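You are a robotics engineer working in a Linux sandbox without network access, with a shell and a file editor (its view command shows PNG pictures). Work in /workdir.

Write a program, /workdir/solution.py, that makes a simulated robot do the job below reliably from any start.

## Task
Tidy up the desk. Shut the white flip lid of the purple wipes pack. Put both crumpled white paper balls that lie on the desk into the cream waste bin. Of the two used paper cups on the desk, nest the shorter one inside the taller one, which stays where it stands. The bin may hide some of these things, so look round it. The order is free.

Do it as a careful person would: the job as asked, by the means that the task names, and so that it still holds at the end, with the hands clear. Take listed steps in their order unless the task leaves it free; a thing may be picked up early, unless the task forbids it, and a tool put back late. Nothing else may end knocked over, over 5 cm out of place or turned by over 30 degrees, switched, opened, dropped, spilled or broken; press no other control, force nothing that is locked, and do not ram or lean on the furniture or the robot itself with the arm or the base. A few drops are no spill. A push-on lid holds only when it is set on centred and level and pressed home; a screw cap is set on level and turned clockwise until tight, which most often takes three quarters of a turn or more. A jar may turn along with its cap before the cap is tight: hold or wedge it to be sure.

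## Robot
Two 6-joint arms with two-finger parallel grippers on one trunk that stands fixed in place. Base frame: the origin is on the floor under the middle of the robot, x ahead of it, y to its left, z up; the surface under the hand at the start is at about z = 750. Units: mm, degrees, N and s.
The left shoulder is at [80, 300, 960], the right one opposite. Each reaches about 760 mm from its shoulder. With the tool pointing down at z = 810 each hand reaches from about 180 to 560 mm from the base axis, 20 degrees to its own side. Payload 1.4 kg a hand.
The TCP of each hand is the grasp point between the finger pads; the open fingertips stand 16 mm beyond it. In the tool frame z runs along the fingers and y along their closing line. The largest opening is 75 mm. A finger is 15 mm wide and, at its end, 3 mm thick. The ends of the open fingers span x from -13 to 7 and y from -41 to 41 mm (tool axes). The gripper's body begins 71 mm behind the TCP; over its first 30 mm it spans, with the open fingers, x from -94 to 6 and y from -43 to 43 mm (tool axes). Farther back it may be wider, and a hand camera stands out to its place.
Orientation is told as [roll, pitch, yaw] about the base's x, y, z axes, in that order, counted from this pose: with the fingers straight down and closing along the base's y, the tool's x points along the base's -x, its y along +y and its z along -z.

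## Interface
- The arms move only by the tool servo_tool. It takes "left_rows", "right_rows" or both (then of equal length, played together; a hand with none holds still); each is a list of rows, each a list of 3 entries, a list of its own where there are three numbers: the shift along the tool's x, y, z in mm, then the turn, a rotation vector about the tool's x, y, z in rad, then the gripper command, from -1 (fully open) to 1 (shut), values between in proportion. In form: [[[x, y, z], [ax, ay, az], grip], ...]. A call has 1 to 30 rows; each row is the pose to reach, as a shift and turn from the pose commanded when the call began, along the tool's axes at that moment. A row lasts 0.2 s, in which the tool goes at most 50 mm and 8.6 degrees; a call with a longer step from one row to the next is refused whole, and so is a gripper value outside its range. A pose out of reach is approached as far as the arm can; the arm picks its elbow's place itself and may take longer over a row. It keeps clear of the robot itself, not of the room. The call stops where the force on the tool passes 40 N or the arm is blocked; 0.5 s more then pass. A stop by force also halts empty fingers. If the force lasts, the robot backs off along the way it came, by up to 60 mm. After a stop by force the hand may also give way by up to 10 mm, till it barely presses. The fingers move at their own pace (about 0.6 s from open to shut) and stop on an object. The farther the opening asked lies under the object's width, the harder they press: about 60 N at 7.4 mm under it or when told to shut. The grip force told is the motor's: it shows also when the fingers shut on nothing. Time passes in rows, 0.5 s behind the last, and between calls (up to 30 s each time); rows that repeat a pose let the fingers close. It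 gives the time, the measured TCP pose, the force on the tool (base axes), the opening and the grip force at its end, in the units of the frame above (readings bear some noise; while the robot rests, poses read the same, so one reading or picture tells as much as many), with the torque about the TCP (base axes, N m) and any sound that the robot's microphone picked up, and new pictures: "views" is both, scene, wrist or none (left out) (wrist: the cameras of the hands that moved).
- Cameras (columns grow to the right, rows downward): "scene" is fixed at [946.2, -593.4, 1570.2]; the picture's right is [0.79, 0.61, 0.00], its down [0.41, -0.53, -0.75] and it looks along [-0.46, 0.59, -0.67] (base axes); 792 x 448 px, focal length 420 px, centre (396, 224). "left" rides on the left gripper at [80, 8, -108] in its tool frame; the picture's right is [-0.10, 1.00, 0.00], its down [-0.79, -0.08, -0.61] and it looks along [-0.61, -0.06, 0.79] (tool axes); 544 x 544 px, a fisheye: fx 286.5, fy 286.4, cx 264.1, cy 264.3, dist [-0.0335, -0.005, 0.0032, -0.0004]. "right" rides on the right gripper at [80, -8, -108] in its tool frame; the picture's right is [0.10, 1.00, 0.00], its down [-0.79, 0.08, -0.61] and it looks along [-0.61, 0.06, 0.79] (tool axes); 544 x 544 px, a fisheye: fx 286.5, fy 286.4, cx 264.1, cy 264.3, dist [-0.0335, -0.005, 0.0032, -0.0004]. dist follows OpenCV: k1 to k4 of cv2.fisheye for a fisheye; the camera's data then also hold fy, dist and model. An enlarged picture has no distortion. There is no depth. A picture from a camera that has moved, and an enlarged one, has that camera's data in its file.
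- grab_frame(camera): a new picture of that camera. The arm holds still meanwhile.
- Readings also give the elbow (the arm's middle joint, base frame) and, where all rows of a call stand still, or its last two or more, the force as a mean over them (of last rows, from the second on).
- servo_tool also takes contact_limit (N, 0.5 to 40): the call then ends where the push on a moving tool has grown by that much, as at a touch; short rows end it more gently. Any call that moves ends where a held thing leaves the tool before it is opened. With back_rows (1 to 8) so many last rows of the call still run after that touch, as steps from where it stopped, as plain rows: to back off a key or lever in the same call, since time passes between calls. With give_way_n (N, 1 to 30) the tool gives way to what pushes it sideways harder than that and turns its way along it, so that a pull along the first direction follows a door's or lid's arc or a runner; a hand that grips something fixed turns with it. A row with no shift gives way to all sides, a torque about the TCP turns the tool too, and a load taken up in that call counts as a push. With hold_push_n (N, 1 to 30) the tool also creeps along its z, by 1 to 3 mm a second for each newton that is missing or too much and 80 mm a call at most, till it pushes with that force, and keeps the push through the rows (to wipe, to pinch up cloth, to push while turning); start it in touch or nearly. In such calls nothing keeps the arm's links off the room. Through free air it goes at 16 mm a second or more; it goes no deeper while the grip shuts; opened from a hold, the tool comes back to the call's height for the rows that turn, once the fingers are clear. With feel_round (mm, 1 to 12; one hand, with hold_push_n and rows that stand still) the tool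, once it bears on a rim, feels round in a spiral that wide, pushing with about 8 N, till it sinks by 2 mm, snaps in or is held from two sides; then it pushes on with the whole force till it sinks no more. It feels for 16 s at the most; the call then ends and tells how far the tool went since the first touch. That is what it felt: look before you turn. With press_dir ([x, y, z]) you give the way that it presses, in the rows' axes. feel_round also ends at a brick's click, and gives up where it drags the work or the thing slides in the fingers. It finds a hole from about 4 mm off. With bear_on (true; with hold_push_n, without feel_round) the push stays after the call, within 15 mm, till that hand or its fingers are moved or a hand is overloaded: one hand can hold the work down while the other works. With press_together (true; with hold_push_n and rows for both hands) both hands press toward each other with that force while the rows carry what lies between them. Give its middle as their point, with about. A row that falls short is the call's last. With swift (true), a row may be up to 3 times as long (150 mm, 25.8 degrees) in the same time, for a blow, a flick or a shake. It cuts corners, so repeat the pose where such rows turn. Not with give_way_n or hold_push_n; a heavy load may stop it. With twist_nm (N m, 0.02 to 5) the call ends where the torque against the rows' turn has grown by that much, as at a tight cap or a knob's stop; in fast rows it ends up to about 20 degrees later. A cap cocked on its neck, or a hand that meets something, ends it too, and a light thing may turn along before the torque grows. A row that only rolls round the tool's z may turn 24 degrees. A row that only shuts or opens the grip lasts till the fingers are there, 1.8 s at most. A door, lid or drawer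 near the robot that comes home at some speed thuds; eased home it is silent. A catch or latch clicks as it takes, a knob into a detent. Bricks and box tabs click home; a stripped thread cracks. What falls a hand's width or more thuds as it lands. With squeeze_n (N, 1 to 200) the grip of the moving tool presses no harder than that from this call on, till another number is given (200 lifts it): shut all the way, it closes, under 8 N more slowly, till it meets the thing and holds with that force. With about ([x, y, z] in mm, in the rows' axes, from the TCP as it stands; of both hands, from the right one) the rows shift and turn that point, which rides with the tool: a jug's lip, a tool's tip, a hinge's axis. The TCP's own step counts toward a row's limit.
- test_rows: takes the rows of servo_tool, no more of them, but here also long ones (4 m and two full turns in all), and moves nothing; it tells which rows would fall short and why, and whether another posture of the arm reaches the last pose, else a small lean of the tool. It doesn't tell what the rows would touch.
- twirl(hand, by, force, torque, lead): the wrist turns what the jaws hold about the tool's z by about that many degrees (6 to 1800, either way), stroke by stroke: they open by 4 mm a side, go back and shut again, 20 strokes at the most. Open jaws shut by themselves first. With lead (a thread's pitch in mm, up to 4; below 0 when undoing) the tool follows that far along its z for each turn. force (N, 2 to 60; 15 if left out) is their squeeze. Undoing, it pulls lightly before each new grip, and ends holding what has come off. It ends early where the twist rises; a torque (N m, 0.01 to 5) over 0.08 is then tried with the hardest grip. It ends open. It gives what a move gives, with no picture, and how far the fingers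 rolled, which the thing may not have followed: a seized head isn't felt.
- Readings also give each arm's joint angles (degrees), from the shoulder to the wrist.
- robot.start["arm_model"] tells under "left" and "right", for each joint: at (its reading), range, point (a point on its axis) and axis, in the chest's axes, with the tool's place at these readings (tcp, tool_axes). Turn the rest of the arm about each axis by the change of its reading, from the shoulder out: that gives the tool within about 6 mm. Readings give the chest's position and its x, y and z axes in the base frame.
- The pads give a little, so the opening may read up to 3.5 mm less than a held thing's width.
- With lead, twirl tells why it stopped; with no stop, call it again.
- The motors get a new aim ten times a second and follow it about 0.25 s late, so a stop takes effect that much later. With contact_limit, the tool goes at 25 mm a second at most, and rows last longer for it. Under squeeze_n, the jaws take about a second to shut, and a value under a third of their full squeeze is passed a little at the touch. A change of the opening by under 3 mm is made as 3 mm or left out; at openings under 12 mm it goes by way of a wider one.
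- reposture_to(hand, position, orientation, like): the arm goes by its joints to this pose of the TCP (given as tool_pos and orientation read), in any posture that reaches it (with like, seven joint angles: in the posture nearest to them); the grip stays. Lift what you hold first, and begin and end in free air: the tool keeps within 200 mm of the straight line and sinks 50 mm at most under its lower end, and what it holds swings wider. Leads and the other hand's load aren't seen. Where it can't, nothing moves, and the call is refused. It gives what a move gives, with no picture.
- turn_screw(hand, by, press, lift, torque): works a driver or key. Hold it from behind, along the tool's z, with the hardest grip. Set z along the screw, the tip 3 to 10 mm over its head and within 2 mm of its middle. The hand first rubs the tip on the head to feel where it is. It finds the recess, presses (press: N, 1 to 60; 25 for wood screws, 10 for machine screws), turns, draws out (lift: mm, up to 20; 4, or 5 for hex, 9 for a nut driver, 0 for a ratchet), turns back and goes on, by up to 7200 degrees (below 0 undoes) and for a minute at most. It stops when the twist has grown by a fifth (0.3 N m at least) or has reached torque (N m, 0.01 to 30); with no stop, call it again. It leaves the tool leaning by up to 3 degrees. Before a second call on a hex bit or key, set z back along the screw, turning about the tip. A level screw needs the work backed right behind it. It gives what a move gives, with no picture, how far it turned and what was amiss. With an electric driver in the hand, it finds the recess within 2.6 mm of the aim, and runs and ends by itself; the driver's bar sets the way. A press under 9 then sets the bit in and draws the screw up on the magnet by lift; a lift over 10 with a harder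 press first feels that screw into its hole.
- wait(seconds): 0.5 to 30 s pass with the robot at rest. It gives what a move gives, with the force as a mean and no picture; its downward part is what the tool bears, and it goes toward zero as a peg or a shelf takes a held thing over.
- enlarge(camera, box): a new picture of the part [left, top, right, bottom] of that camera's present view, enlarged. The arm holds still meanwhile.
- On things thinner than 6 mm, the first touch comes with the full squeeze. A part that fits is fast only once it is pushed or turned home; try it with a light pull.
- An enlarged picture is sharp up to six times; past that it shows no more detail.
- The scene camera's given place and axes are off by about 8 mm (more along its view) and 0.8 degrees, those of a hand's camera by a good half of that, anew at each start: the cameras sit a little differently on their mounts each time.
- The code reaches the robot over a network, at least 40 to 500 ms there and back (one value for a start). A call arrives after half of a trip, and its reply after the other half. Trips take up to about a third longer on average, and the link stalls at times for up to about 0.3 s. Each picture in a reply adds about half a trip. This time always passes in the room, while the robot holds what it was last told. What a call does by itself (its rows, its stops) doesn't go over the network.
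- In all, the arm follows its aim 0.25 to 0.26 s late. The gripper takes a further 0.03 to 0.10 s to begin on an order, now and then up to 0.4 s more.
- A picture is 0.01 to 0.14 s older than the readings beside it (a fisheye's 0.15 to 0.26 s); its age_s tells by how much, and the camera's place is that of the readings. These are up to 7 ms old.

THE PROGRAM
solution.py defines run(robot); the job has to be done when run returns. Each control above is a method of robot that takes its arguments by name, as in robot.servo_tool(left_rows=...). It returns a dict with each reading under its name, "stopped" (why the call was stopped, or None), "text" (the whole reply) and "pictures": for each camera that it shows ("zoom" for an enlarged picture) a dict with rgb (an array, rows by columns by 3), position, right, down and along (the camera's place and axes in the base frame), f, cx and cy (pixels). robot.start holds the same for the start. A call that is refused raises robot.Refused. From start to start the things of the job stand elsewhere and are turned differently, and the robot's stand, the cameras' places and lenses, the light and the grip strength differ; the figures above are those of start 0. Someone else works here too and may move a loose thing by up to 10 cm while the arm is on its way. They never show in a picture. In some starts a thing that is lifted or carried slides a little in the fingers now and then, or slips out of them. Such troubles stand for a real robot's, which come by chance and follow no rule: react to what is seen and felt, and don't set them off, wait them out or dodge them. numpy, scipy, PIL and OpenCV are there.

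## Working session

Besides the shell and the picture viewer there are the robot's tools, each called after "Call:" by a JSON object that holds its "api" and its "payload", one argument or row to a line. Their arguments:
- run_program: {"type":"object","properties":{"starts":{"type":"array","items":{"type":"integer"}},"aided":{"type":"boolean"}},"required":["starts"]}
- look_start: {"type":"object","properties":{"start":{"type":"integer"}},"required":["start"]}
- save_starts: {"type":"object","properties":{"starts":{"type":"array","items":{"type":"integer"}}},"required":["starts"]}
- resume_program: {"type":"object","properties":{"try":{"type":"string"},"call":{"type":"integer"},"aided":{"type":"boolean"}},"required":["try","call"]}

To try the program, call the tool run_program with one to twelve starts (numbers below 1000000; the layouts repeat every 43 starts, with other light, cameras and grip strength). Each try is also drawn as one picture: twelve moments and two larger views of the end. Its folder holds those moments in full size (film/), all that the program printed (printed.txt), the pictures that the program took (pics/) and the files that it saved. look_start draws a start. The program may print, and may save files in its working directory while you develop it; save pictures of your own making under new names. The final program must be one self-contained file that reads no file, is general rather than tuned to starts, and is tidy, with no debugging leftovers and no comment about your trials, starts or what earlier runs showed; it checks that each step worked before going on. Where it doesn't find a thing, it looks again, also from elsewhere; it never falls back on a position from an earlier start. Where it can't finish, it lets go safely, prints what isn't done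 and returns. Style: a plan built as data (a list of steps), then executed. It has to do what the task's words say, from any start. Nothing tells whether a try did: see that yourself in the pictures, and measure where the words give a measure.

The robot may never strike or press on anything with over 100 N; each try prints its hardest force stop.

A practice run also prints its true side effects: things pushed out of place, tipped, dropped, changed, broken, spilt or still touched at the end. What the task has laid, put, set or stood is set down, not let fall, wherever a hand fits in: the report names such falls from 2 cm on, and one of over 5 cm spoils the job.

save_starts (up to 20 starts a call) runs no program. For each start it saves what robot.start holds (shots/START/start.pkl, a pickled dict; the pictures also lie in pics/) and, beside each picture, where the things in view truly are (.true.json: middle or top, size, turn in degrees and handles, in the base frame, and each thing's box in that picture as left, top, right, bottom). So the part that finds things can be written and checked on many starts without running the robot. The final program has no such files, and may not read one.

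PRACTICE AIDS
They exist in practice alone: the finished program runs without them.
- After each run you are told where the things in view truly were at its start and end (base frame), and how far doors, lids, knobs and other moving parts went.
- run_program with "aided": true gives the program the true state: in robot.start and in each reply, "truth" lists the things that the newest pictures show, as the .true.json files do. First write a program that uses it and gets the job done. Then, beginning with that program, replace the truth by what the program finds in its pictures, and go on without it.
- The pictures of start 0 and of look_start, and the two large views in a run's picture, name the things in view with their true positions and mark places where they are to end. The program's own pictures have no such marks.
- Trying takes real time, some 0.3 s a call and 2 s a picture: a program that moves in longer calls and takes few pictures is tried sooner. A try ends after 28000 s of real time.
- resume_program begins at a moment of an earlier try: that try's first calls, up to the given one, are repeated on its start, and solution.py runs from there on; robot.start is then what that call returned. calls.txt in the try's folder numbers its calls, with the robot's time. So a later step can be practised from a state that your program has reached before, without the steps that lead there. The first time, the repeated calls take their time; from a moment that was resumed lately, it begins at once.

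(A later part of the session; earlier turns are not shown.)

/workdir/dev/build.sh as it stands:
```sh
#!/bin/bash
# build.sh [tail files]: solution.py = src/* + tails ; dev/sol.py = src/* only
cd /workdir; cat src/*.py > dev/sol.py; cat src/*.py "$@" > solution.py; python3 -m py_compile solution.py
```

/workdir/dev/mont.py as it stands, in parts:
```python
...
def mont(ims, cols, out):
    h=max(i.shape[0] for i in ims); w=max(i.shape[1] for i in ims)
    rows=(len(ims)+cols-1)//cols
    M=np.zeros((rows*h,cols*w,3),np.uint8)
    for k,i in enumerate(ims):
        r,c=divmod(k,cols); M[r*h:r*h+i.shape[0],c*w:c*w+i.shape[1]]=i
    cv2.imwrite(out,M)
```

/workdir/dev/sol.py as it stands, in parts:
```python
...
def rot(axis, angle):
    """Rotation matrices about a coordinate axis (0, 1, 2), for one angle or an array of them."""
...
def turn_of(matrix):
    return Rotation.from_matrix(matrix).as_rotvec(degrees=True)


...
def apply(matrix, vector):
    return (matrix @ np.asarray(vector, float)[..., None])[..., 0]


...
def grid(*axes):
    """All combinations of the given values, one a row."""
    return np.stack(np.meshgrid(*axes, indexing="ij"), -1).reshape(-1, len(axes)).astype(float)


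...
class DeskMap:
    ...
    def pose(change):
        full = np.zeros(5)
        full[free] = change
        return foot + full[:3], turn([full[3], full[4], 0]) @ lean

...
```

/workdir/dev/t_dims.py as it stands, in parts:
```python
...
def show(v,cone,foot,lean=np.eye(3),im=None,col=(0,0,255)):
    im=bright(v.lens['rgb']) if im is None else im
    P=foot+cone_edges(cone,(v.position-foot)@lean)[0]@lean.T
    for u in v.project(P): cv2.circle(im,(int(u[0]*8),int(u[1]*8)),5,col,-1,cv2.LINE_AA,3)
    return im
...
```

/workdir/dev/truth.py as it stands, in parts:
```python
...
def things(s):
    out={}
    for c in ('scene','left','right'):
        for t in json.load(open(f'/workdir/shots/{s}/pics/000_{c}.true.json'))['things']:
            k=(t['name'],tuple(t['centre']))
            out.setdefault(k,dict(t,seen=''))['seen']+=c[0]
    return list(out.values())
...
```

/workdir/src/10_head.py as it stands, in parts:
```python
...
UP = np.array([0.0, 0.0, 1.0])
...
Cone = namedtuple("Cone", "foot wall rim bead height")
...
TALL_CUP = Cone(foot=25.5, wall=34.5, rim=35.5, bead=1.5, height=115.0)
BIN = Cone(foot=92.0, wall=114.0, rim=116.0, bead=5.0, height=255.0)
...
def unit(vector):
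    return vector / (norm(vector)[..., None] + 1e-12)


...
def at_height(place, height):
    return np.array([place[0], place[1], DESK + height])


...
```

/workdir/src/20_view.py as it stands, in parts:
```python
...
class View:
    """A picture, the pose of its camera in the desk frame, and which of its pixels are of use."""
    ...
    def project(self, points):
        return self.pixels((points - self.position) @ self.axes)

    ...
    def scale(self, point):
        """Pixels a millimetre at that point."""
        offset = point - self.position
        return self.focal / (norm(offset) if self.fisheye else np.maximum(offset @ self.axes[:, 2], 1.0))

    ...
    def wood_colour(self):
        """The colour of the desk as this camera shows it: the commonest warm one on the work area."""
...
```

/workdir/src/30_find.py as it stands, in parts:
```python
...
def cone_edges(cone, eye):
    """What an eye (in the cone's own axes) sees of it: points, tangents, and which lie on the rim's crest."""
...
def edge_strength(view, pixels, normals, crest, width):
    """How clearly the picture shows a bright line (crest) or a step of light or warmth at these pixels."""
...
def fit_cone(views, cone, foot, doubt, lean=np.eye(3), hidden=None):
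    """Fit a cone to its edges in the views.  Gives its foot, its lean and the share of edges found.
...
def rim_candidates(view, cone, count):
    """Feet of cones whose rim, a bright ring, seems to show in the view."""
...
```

View /workdir/start0/pics/000_scene.png

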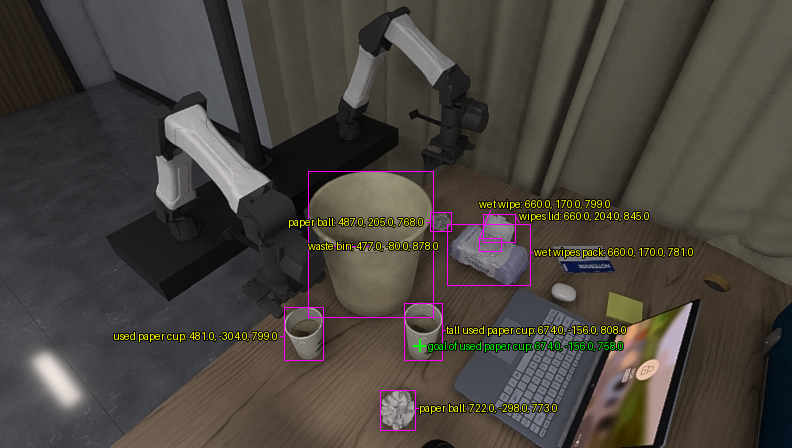

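```bash
cd /workdir; cat > dev/t1.py <<'E'
from t_dims import *
L=pickle.load(open('runs/003_start0/log.pkl','rb')); v=View(L[1][1]['pictures']['zoom'])
print(v.focal, v.scale(np.array([674,-156,800.])))
f,l,s=fit_cone([v],TALL_CUP,np.array([674,-156,750.]),[25,25,0,0,0]); print(f,s)
a=show(v,TALL_CUP,f)[40:420,280:520]
ims=[cv2.resize(a,None,fx=2,fy=2)]
for s in (14,26):
    d=pickle.load(open(f'shots/{s}/start.pkl','rb')); v=View(d['pictures']['scene']); v.wood=v.wood_colour()
    b=[t for t in things(s) if t['name']=='waste bin'][0]['centre']; f=at_height(b,0)
    print(f,rim_candidates(v,BIN,4))
    f,l,sh=fit_cone([v],BIN,f,[25,25,0,0,0]); print(f,sh)
    u=v.project(f+UP*130).astype(int); ims.append(cv2.resize(show(v,BIN,f)[u[1]-95:u[1]+95,u[0]-80:u[0]+80],None,fx=4,fy=4))
mont(ims,3,'dev/a.png')
E
bash dev/build.sh; python dev/t1.py
```

```text
2212.7 2.4720866033431617
[ 679.6 -160.3  750. ] 0.3170731707317073
[445. -60. 750.] [array([455., -55., 750.]), array([ 890., -565.,  750.])]
[457.  -41.7 750. ] 0.4024390243902439
[464. -60. 750.] [array([455., -70., 750.]), array([310., 125., 750.])]
[454.4 -43.9 750. ] 0.4146341463414634
```

View /workdir/dev/a.png

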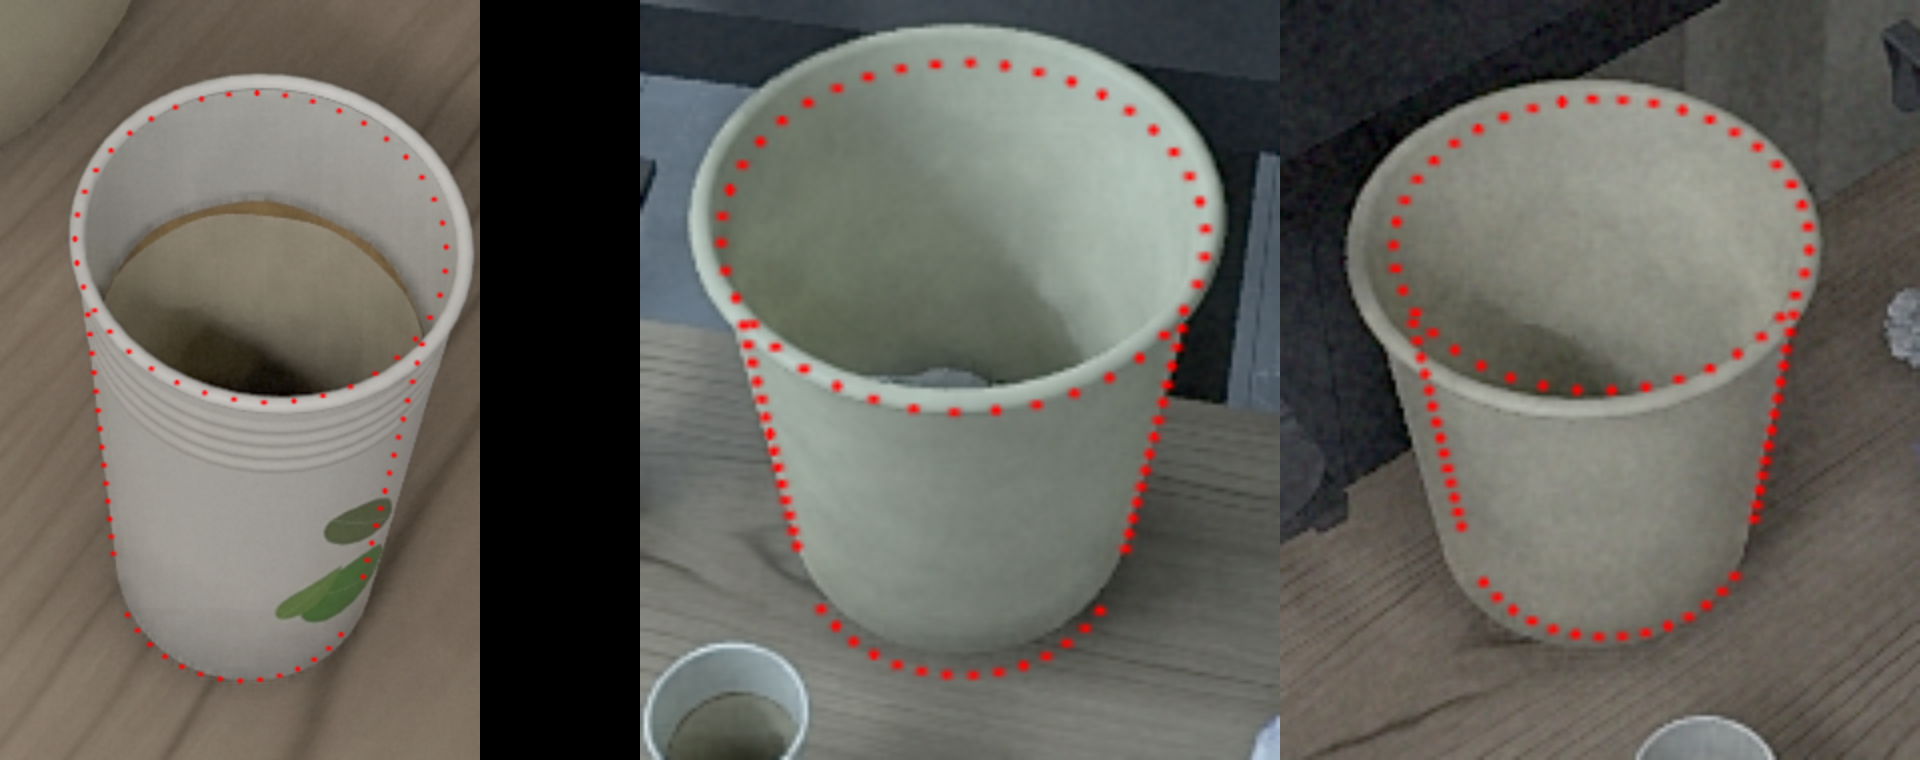

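```bash
cd /workdir; cat > dev/t2.py <<'E'
from t_dims import *
from scipy.optimize import minimize
def score(v,c,f):
    loc,tan,crest=cone_edges(c,v.position-f); P=f+loc; a=unit(v.project(P+.1*tan)-v.project(P)); n=a[:,::-1]*[1,-1]
    return edge_strength(v,v.project(P),n,crest,np.maximum(1.9*c.bead*v.scale(P),1.6)).clip(-.05,.25).mean()
def best(v,c,f,free):
    out=None
    rng=np.random.default_rng(0)
    for k in range(12):
        x0=rng.normal(size=5)*free*[2,2,.5,.5,.5]
        g=lambda x:-score(v,c._replace(foot=c.foot+x[2],wall=c.wall+x[3],rim=c.rim+x[4]),f+[x[0],x[1],0])
        r=minimize(g,x0,method='Nelder-Mead',options=dict(initial_simplex=x0+np.r_[np.zeros((1,5)),np.eye(5)*free],xatol=.02,fatol=1e-4))
        if out is None or r.fun<out.fun: out=r
    x=out.x; return c._replace(foot=c.foot+x[2],wall=c.wall+x[3],rim=c.rim+x[4]),f+[x[0],x[1],0],-out.fun
L=pickle.load(open('runs/003_start0/log.pkl','rb')); v=View(L[1][1]['pictures']['zoom'])
c,f,s=best(v,Cone(27,37,38.5,1.6,115),np.array([680,-157,750.]),1); print(np.round(c,1),f,s)
ims=[cv2.resize(show(v,c,f)[40:420,280:520],None,fx=2,fy=2)]
R=[]
for s in (0,2,5,9,14,19,26,28):
    d=pickle.load(open(f'shots/{s}/start.pkl','rb')); v=View(d['pictures']['scene']); v.wood=v.wood_colour()
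    c0=Cone(92,122,127,5,255)
    b=[t for t in things(s) if t['name']=='waste bin'][0]['centre']
    f,l,sh=fit_cone([v],c0,at_height(b,0),[40,40,0,0,0]); c,f,sc=best(v,c0,f,2); print(s,b,np.round(c,1),f,round(sh,2),round(sc,3)); R.append(c)
    if s in(14,26):
        u=v.project(f+UP*130).astype(int); ims.append(cv2.resize(show(v,c,f)[u[1]-95:u[1]+95,u[0]-80:u[0]+80],None,fx=4,fy=4))
print(np.median(R,0))
mont([cv2.resize(i,None,fx=.7,fy=.7) for i in ims],3,'dev/a.png')
E
python dev/t2.py
```

```text
[ 26.8  38.   37.4   1.6 115. ] [ 680.3 -157.7  750. ] 0.25
0 [477.0, -80.0, 878.0] [ 99.7 122.9 127.3   5.  255. ] [477.5 -78.6 750. ] 0.63 0.248
2 [441.0, -36.0, 878.0] [ 95.4 126.1 123.1   5.  255. ] [442.4 -41.2 750. ] 0.65 0.25
5 [559.0, -8.0, 878.0] [ 92.4 128.3 125.3   5.  255. ] [547.3  -1.5 750. ] 0.57 0.25
9 [503.0, -56.0, 878.0] [ 97.7 126.5 126.4   5.  255. ] [497.5 -51.2 750. ] 0.55 0.25
14 [445.0, -60.0, 878.0] [ 93.7 126.3 123.9   5.  255. ] [440.9 -47.1 750. ] 0.65 0.245
19 [524.0, -20.0, 878.0] [100.5 124.4 126.3   5.  255. ] [525.  -18.9 750. ] 0.55 0.243
26 [464.0, -60.0, 878.0] [ 96.3 130.2 125.4   5.  255. ] [450.2 -53.9 750. ] 0.65 0.25
28 [515.0, -24.0, 878.0] [ 94.6 127.4 124.5   5.  255. ] [515.9 -44.  750. ] 0.54 0.25
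[ 95.8 126.4 125.4   5.  255. ]
```

View /workdir/dev/a.png

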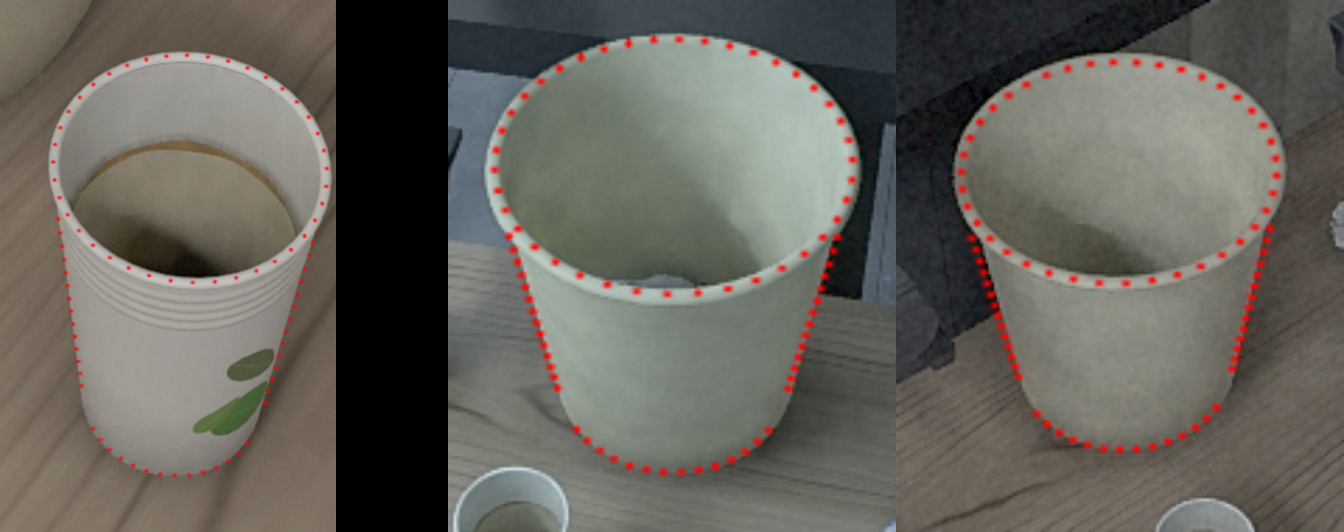

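```bash
cd /workdir; sed -i 's/return edge_strength(v,v.project(P),n,crest,np.maximum(1.9\*c.bead\*v.scale(P),1.6)).clip(-.05,.25).mean()/return np.sqrt(edge_strength(v,v.project(P),n,crest,np.maximum(1.9*c.bead*v.scale(P),1.6)).clip(0,9)).mean()/' dev/t2.py; python dev/t2.py
```

```text
[ 26.5  37.6  37.2   1.6 115. ] [ 680.3 -158.5  750. ] 0.9493470788002014
0 [477.0, -80.0, 878.0] [ 97.3 124.  127.2   5.  255. ] [479.7 -79.6 750. ] 0.63 0.785
2 [441.0, -36.0, 878.0] [ 94.  124.3 123.2   5.  255. ] [442.6 -42.  750. ] 0.65 0.886
5 [559.0, -8.0, 878.0] [ 94.8 123.8 123.9   5.  255. ] [546.4  -0.9 750. ] 0.57 0.852
9 [503.0, -56.0, 878.0] [ 99.4 125.  128.    5.  255. ] [497.3 -49.2 750. ] 0.55 0.798
14 [445.0, -60.0, 878.0] [ 94.7 124.1 124.    5.  255. ] [441.3 -47.1 750. ] 0.65 0.869
19 [524.0, -20.0, 878.0] [ 99.6 125.2 127.    5.  255. ] [526.1 -17.6 750. ] 0.55 0.873
26 [464.0, -60.0, 878.0] [ 97.1 125.5 127.    5.  255. ] [449.8 -53.  750. ] 0.65 0.918
28 [515.0, -24.0, 878.0] [ 94.8 122.1 123.    5.  255. ] [518.9 -44.7 750. ] 0.54 0.85
[ 96.  124.2 125.5   5.  255. ]
```

```bash
cd /workdir; python - <<'E'
import pickle,os,numpy as np
np.set_printoptions(precision=1,suppress=True,linewidth=200)
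for s in sorted(map(int,os.listdir('shots'))):
    d=pickle.load(open(f'shots/{s}/start.pkl','rb'))
    if s%3==0 or s in(8,13,22): print(s,d['left_tool_pos'],d['right_tool_pos'],d['right_orientation'],d['chest position'],d['chest axes'][0],d['pictures']['scene'].get('dist'))
print(d.keys()); print(d['arm_model']['left']); print(d['arm_model']['right']['axis']); print({k:v for k,v in d['pictures']['left'].items() if k!='rgb'})
E
```

```text
0 [396.4, 300.6, 885.8] [398.5, -300.5, 884.4] [0.4, -0.3, -0.1] [-0.1, 0.1, 960.0] [1.0, 0.0, 0.0] None
3 [397.8, 299.6, 886.2] [397.6, -298.9, 885.1] [0.3, -0.1, 0.3] [0.0, 0.0, 960.0] [1.0, 0.0, 0.0] None
6 [398.1, 299.9, 886.8] [398.0, -300.6, 885.5] [-0.4, -0.3, 0.3] [0.1, -0.1, 959.9] [1.0, 0.0, 0.0] None
8 [397.2, 301.9, 885.3] [375.3, -408.0, 884.9] [0.0, 0.7, 0.4] [0.0, 0.1, 960.0] [1.0, 0.0, 0.0] None
9 [397.3, 298.9, 888.2] [396.6, -302.7, 886.3] [-0.4, 0.3, 0.1] [0.1, -0.1, 960.2] [1.0, 0.0, 0.0] None
12 [396.4, 301.6, 885.0] [396.9, -298.6, 884.0] [0.4, 0.1, 0.4] [-0.1, 0.2, 960.2] [1.0, 0.0, 0.0] None
13 [392.4, 299.0, 889.9] [397.3, -301.5, 884.9] [-0.2, -0.2, 0.2] [-0.0, 0.0, 960.1] [1.0, 0.0, 0.0] None
15 [394.0, 303.3, 887.8] [395.9, -300.3, 884.3] [0.4, 0.3, 0.0] [0.2, -0.1, 959.9] [1.0, 0.0, 0.0] None
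18 [400.6, 300.7, 886.1] [396.9, -300.8, 884.0] [0.5, 0.1, 0.0] [-0.1, 0.0, 959.9] [1.0, 0.0, 0.0] None
21 [397.8, 297.5, 885.3] [397.1, -302.6, 884.2] [-0.4, 0.0, 0.0] [0.1, 0.1, 960.0] [1.0, 0.0, 0.0] None
22 [397.7, 303.3, 885.8] [307.8, -300.0, 884.7] [0.4, -0.6, 0.1] [-0.0, 0.1, 959.9] [1.0, 0.0, 0.0] None
24 [397.0, 299.3, 884.4] [393.3, -298.6, 884.3] [0.4, 0.8, 0.3] [-0.1, 0.2, 960.0] [1.0, 0.0, 0.0] None
27 [396.9, 301.0, 885.7] [398.4, -300.7, 884.8] [0.4, -0.3, 0.0] [0.1, 0.1, 960.0] [1.0, 0.0, 0.0] None
30 [397.7, 302.8, 885.1] [396.6, -300.9, 884.7] [0.5, 0.1, 0.0] [0.1, -0.0, 960.1] [1.0, 0.0, 0.0] None
45 [398.0, 299.7, 885.2] [396.9, -302.7, 884.7] [-0.4, 0.1, 0.1] [-0.0, 0.0, 960.1] [1.0, 0.0, 0.0] None
48 [395.3, 298.0, 894.5] [396.5, -300.5, 884.3] [0.4, 0.1, 0.0] [-0.0, 0.0, 960.1] [1.0, 0.0, 0.0] None
51 [397.6, 302.9, 885.5] [375.0, -408.0, 885.1] [0.0, 0.7, 0.4] [0.1, -0.1, 960.0] [1.0, 0.0, 0.0] None
dict_keys(['stopped', 'text', 'time', 'left_tool_pos', 'left_orientation', 'left_force', 'left_wrist_torque', 'left_gripper_width', 'left_gripper_force', 'left_joint angles', 'left_elbow', 'right_tool_pos', 'right_orientation', 'right_force', 'right_wrist_torque', 'right_gripper_width', 'right_gripper_force', 'right_joint angles', 'right_elbow', 'chest position', 'chest axes', 'pictures', 'arm_model'])
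{'at': [-0.3, 26.68, 0.0, 93.17, 59.97, 90.35, -0.31], 'range': [[-148.0, 173.0], [-88.0, 118.0], [0.0, 0.0], [2.0, 175.0], [-88.0, 88.0], [2.0, 178.0], [-118.0, 118.0]], 'point': [[60.0, 300.0, -40.9], [80.0, 300.1, 0.0], [80.0, 300.1, 0.0], [198.5, 300.7, 235.9], [440.9, 302.0, 166.0], [480.6, 302.2, 92.2], [441.2, 302.2, 56.7]], 'axis': [[0.0, 0.0, -1.0], [-0.0053, 1.0, 0.0], [0.0, 0.0, 0.0], [-0.0053, 1.0, 0.0], [-0.0053, 1.0, 0.0], [1.0, 0.0053, 0.0032], [-0.0032, -0.0061, 1.0]], 'slides': [False, False, False, False, False, False, False], 'tcp': [397.7, 303.0, -74.4], 'tool_axes': [[-1.0, 0.0001, -0.0032], [0.0001, 1.0, 0.0061], [0.0032, 0.0061, -1.0]]}
[[0.0, 0.0, 1.0], [0.2857, 0.9583, 0.0], [0.0, 0.0, 0.0], [0.2857, 0.9583, 0.0], [0.2857, 0.9583, 0.0], [-0.9583, 0.2857, 0.0113], [-0.0117, 0.0002, -0.9999]]
{'position': array([317.5, 310.3, 992.4]), 'right': array([0.1, 1. , 0. ]), 'down': array([ 0.8, -0.1,  0.6]), 'along': array([ 0.6, -0.1, -0.8]), 'f': 286.5, 'cx': 264.1, 'cy': 264.3, 'fy': 286.4, 'dist': array([-0., -0.,  0., -0.]), 'model': 'fisheye', 'age_s': 0.227}
```

```bash
cd /workdir; cat > /tmp/k.py <<'E'
import sys,pickle; sys.path.insert(0,'dev')
from sol import *; from base import pose
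np.set_printoptions(precision=1,suppress=True,linewidth=200)
def forward(joints):
    q1,q2,q3,q4,q5,q6=np.moveaxis(joints,-1,0); swing=rot(2,q1)
    link=lambda l,a:l*(swing@rot(1,a))[...,2]
    elbow=20*swing[...,0]+link(264,q2); kn=elbow+link(252.2,q2+q3-13.75); wr=kn+link(74,q2+q3+q4)
    axes=swing@rot(1,q2+q3+q4)@rot(0,-q5)@rot(2,q6)
    return wr-apply(axes,[-44.1,0,-166.2]),axes
L=pickle.load(open('runs/005_start14/log.pkl','rb'))
for h,sg in(('right',-1),('left',1)):
  for s in grid([1,-1],[1,-1],[1,-1]):
    e=[]
    for t,r in L:
        if t!=h: continue
        q=(np.array(r[h+'_joint angles'])[[0,1,3,4,5,6]]-[0,0,0,0,90,0])*[s[0],1,1,1,s[1],s[2]]
        p,R=forward(q); P,RR=pose(r,h); e.append(np.r_[p+[60,300*sg,960]-P,turn_of(R@RR.T)])
    if np.abs(e).max()<3: print(h,s,np.mean(e,0),np.abs(e).max(0))
E
python /tmp/k.py
```

```text
right [ 1. -1.  1.] [-0.2  0.1 -0.   0.  -0.   0. ] [0.5 0.7 0.9 0.  0.1 0.1]
left [-1.  1. -1.] [ 0.   0.1  0.1  0.  -0.   0. ] [0.3 0.4 0.4 0.1 0.1 0.1]
```

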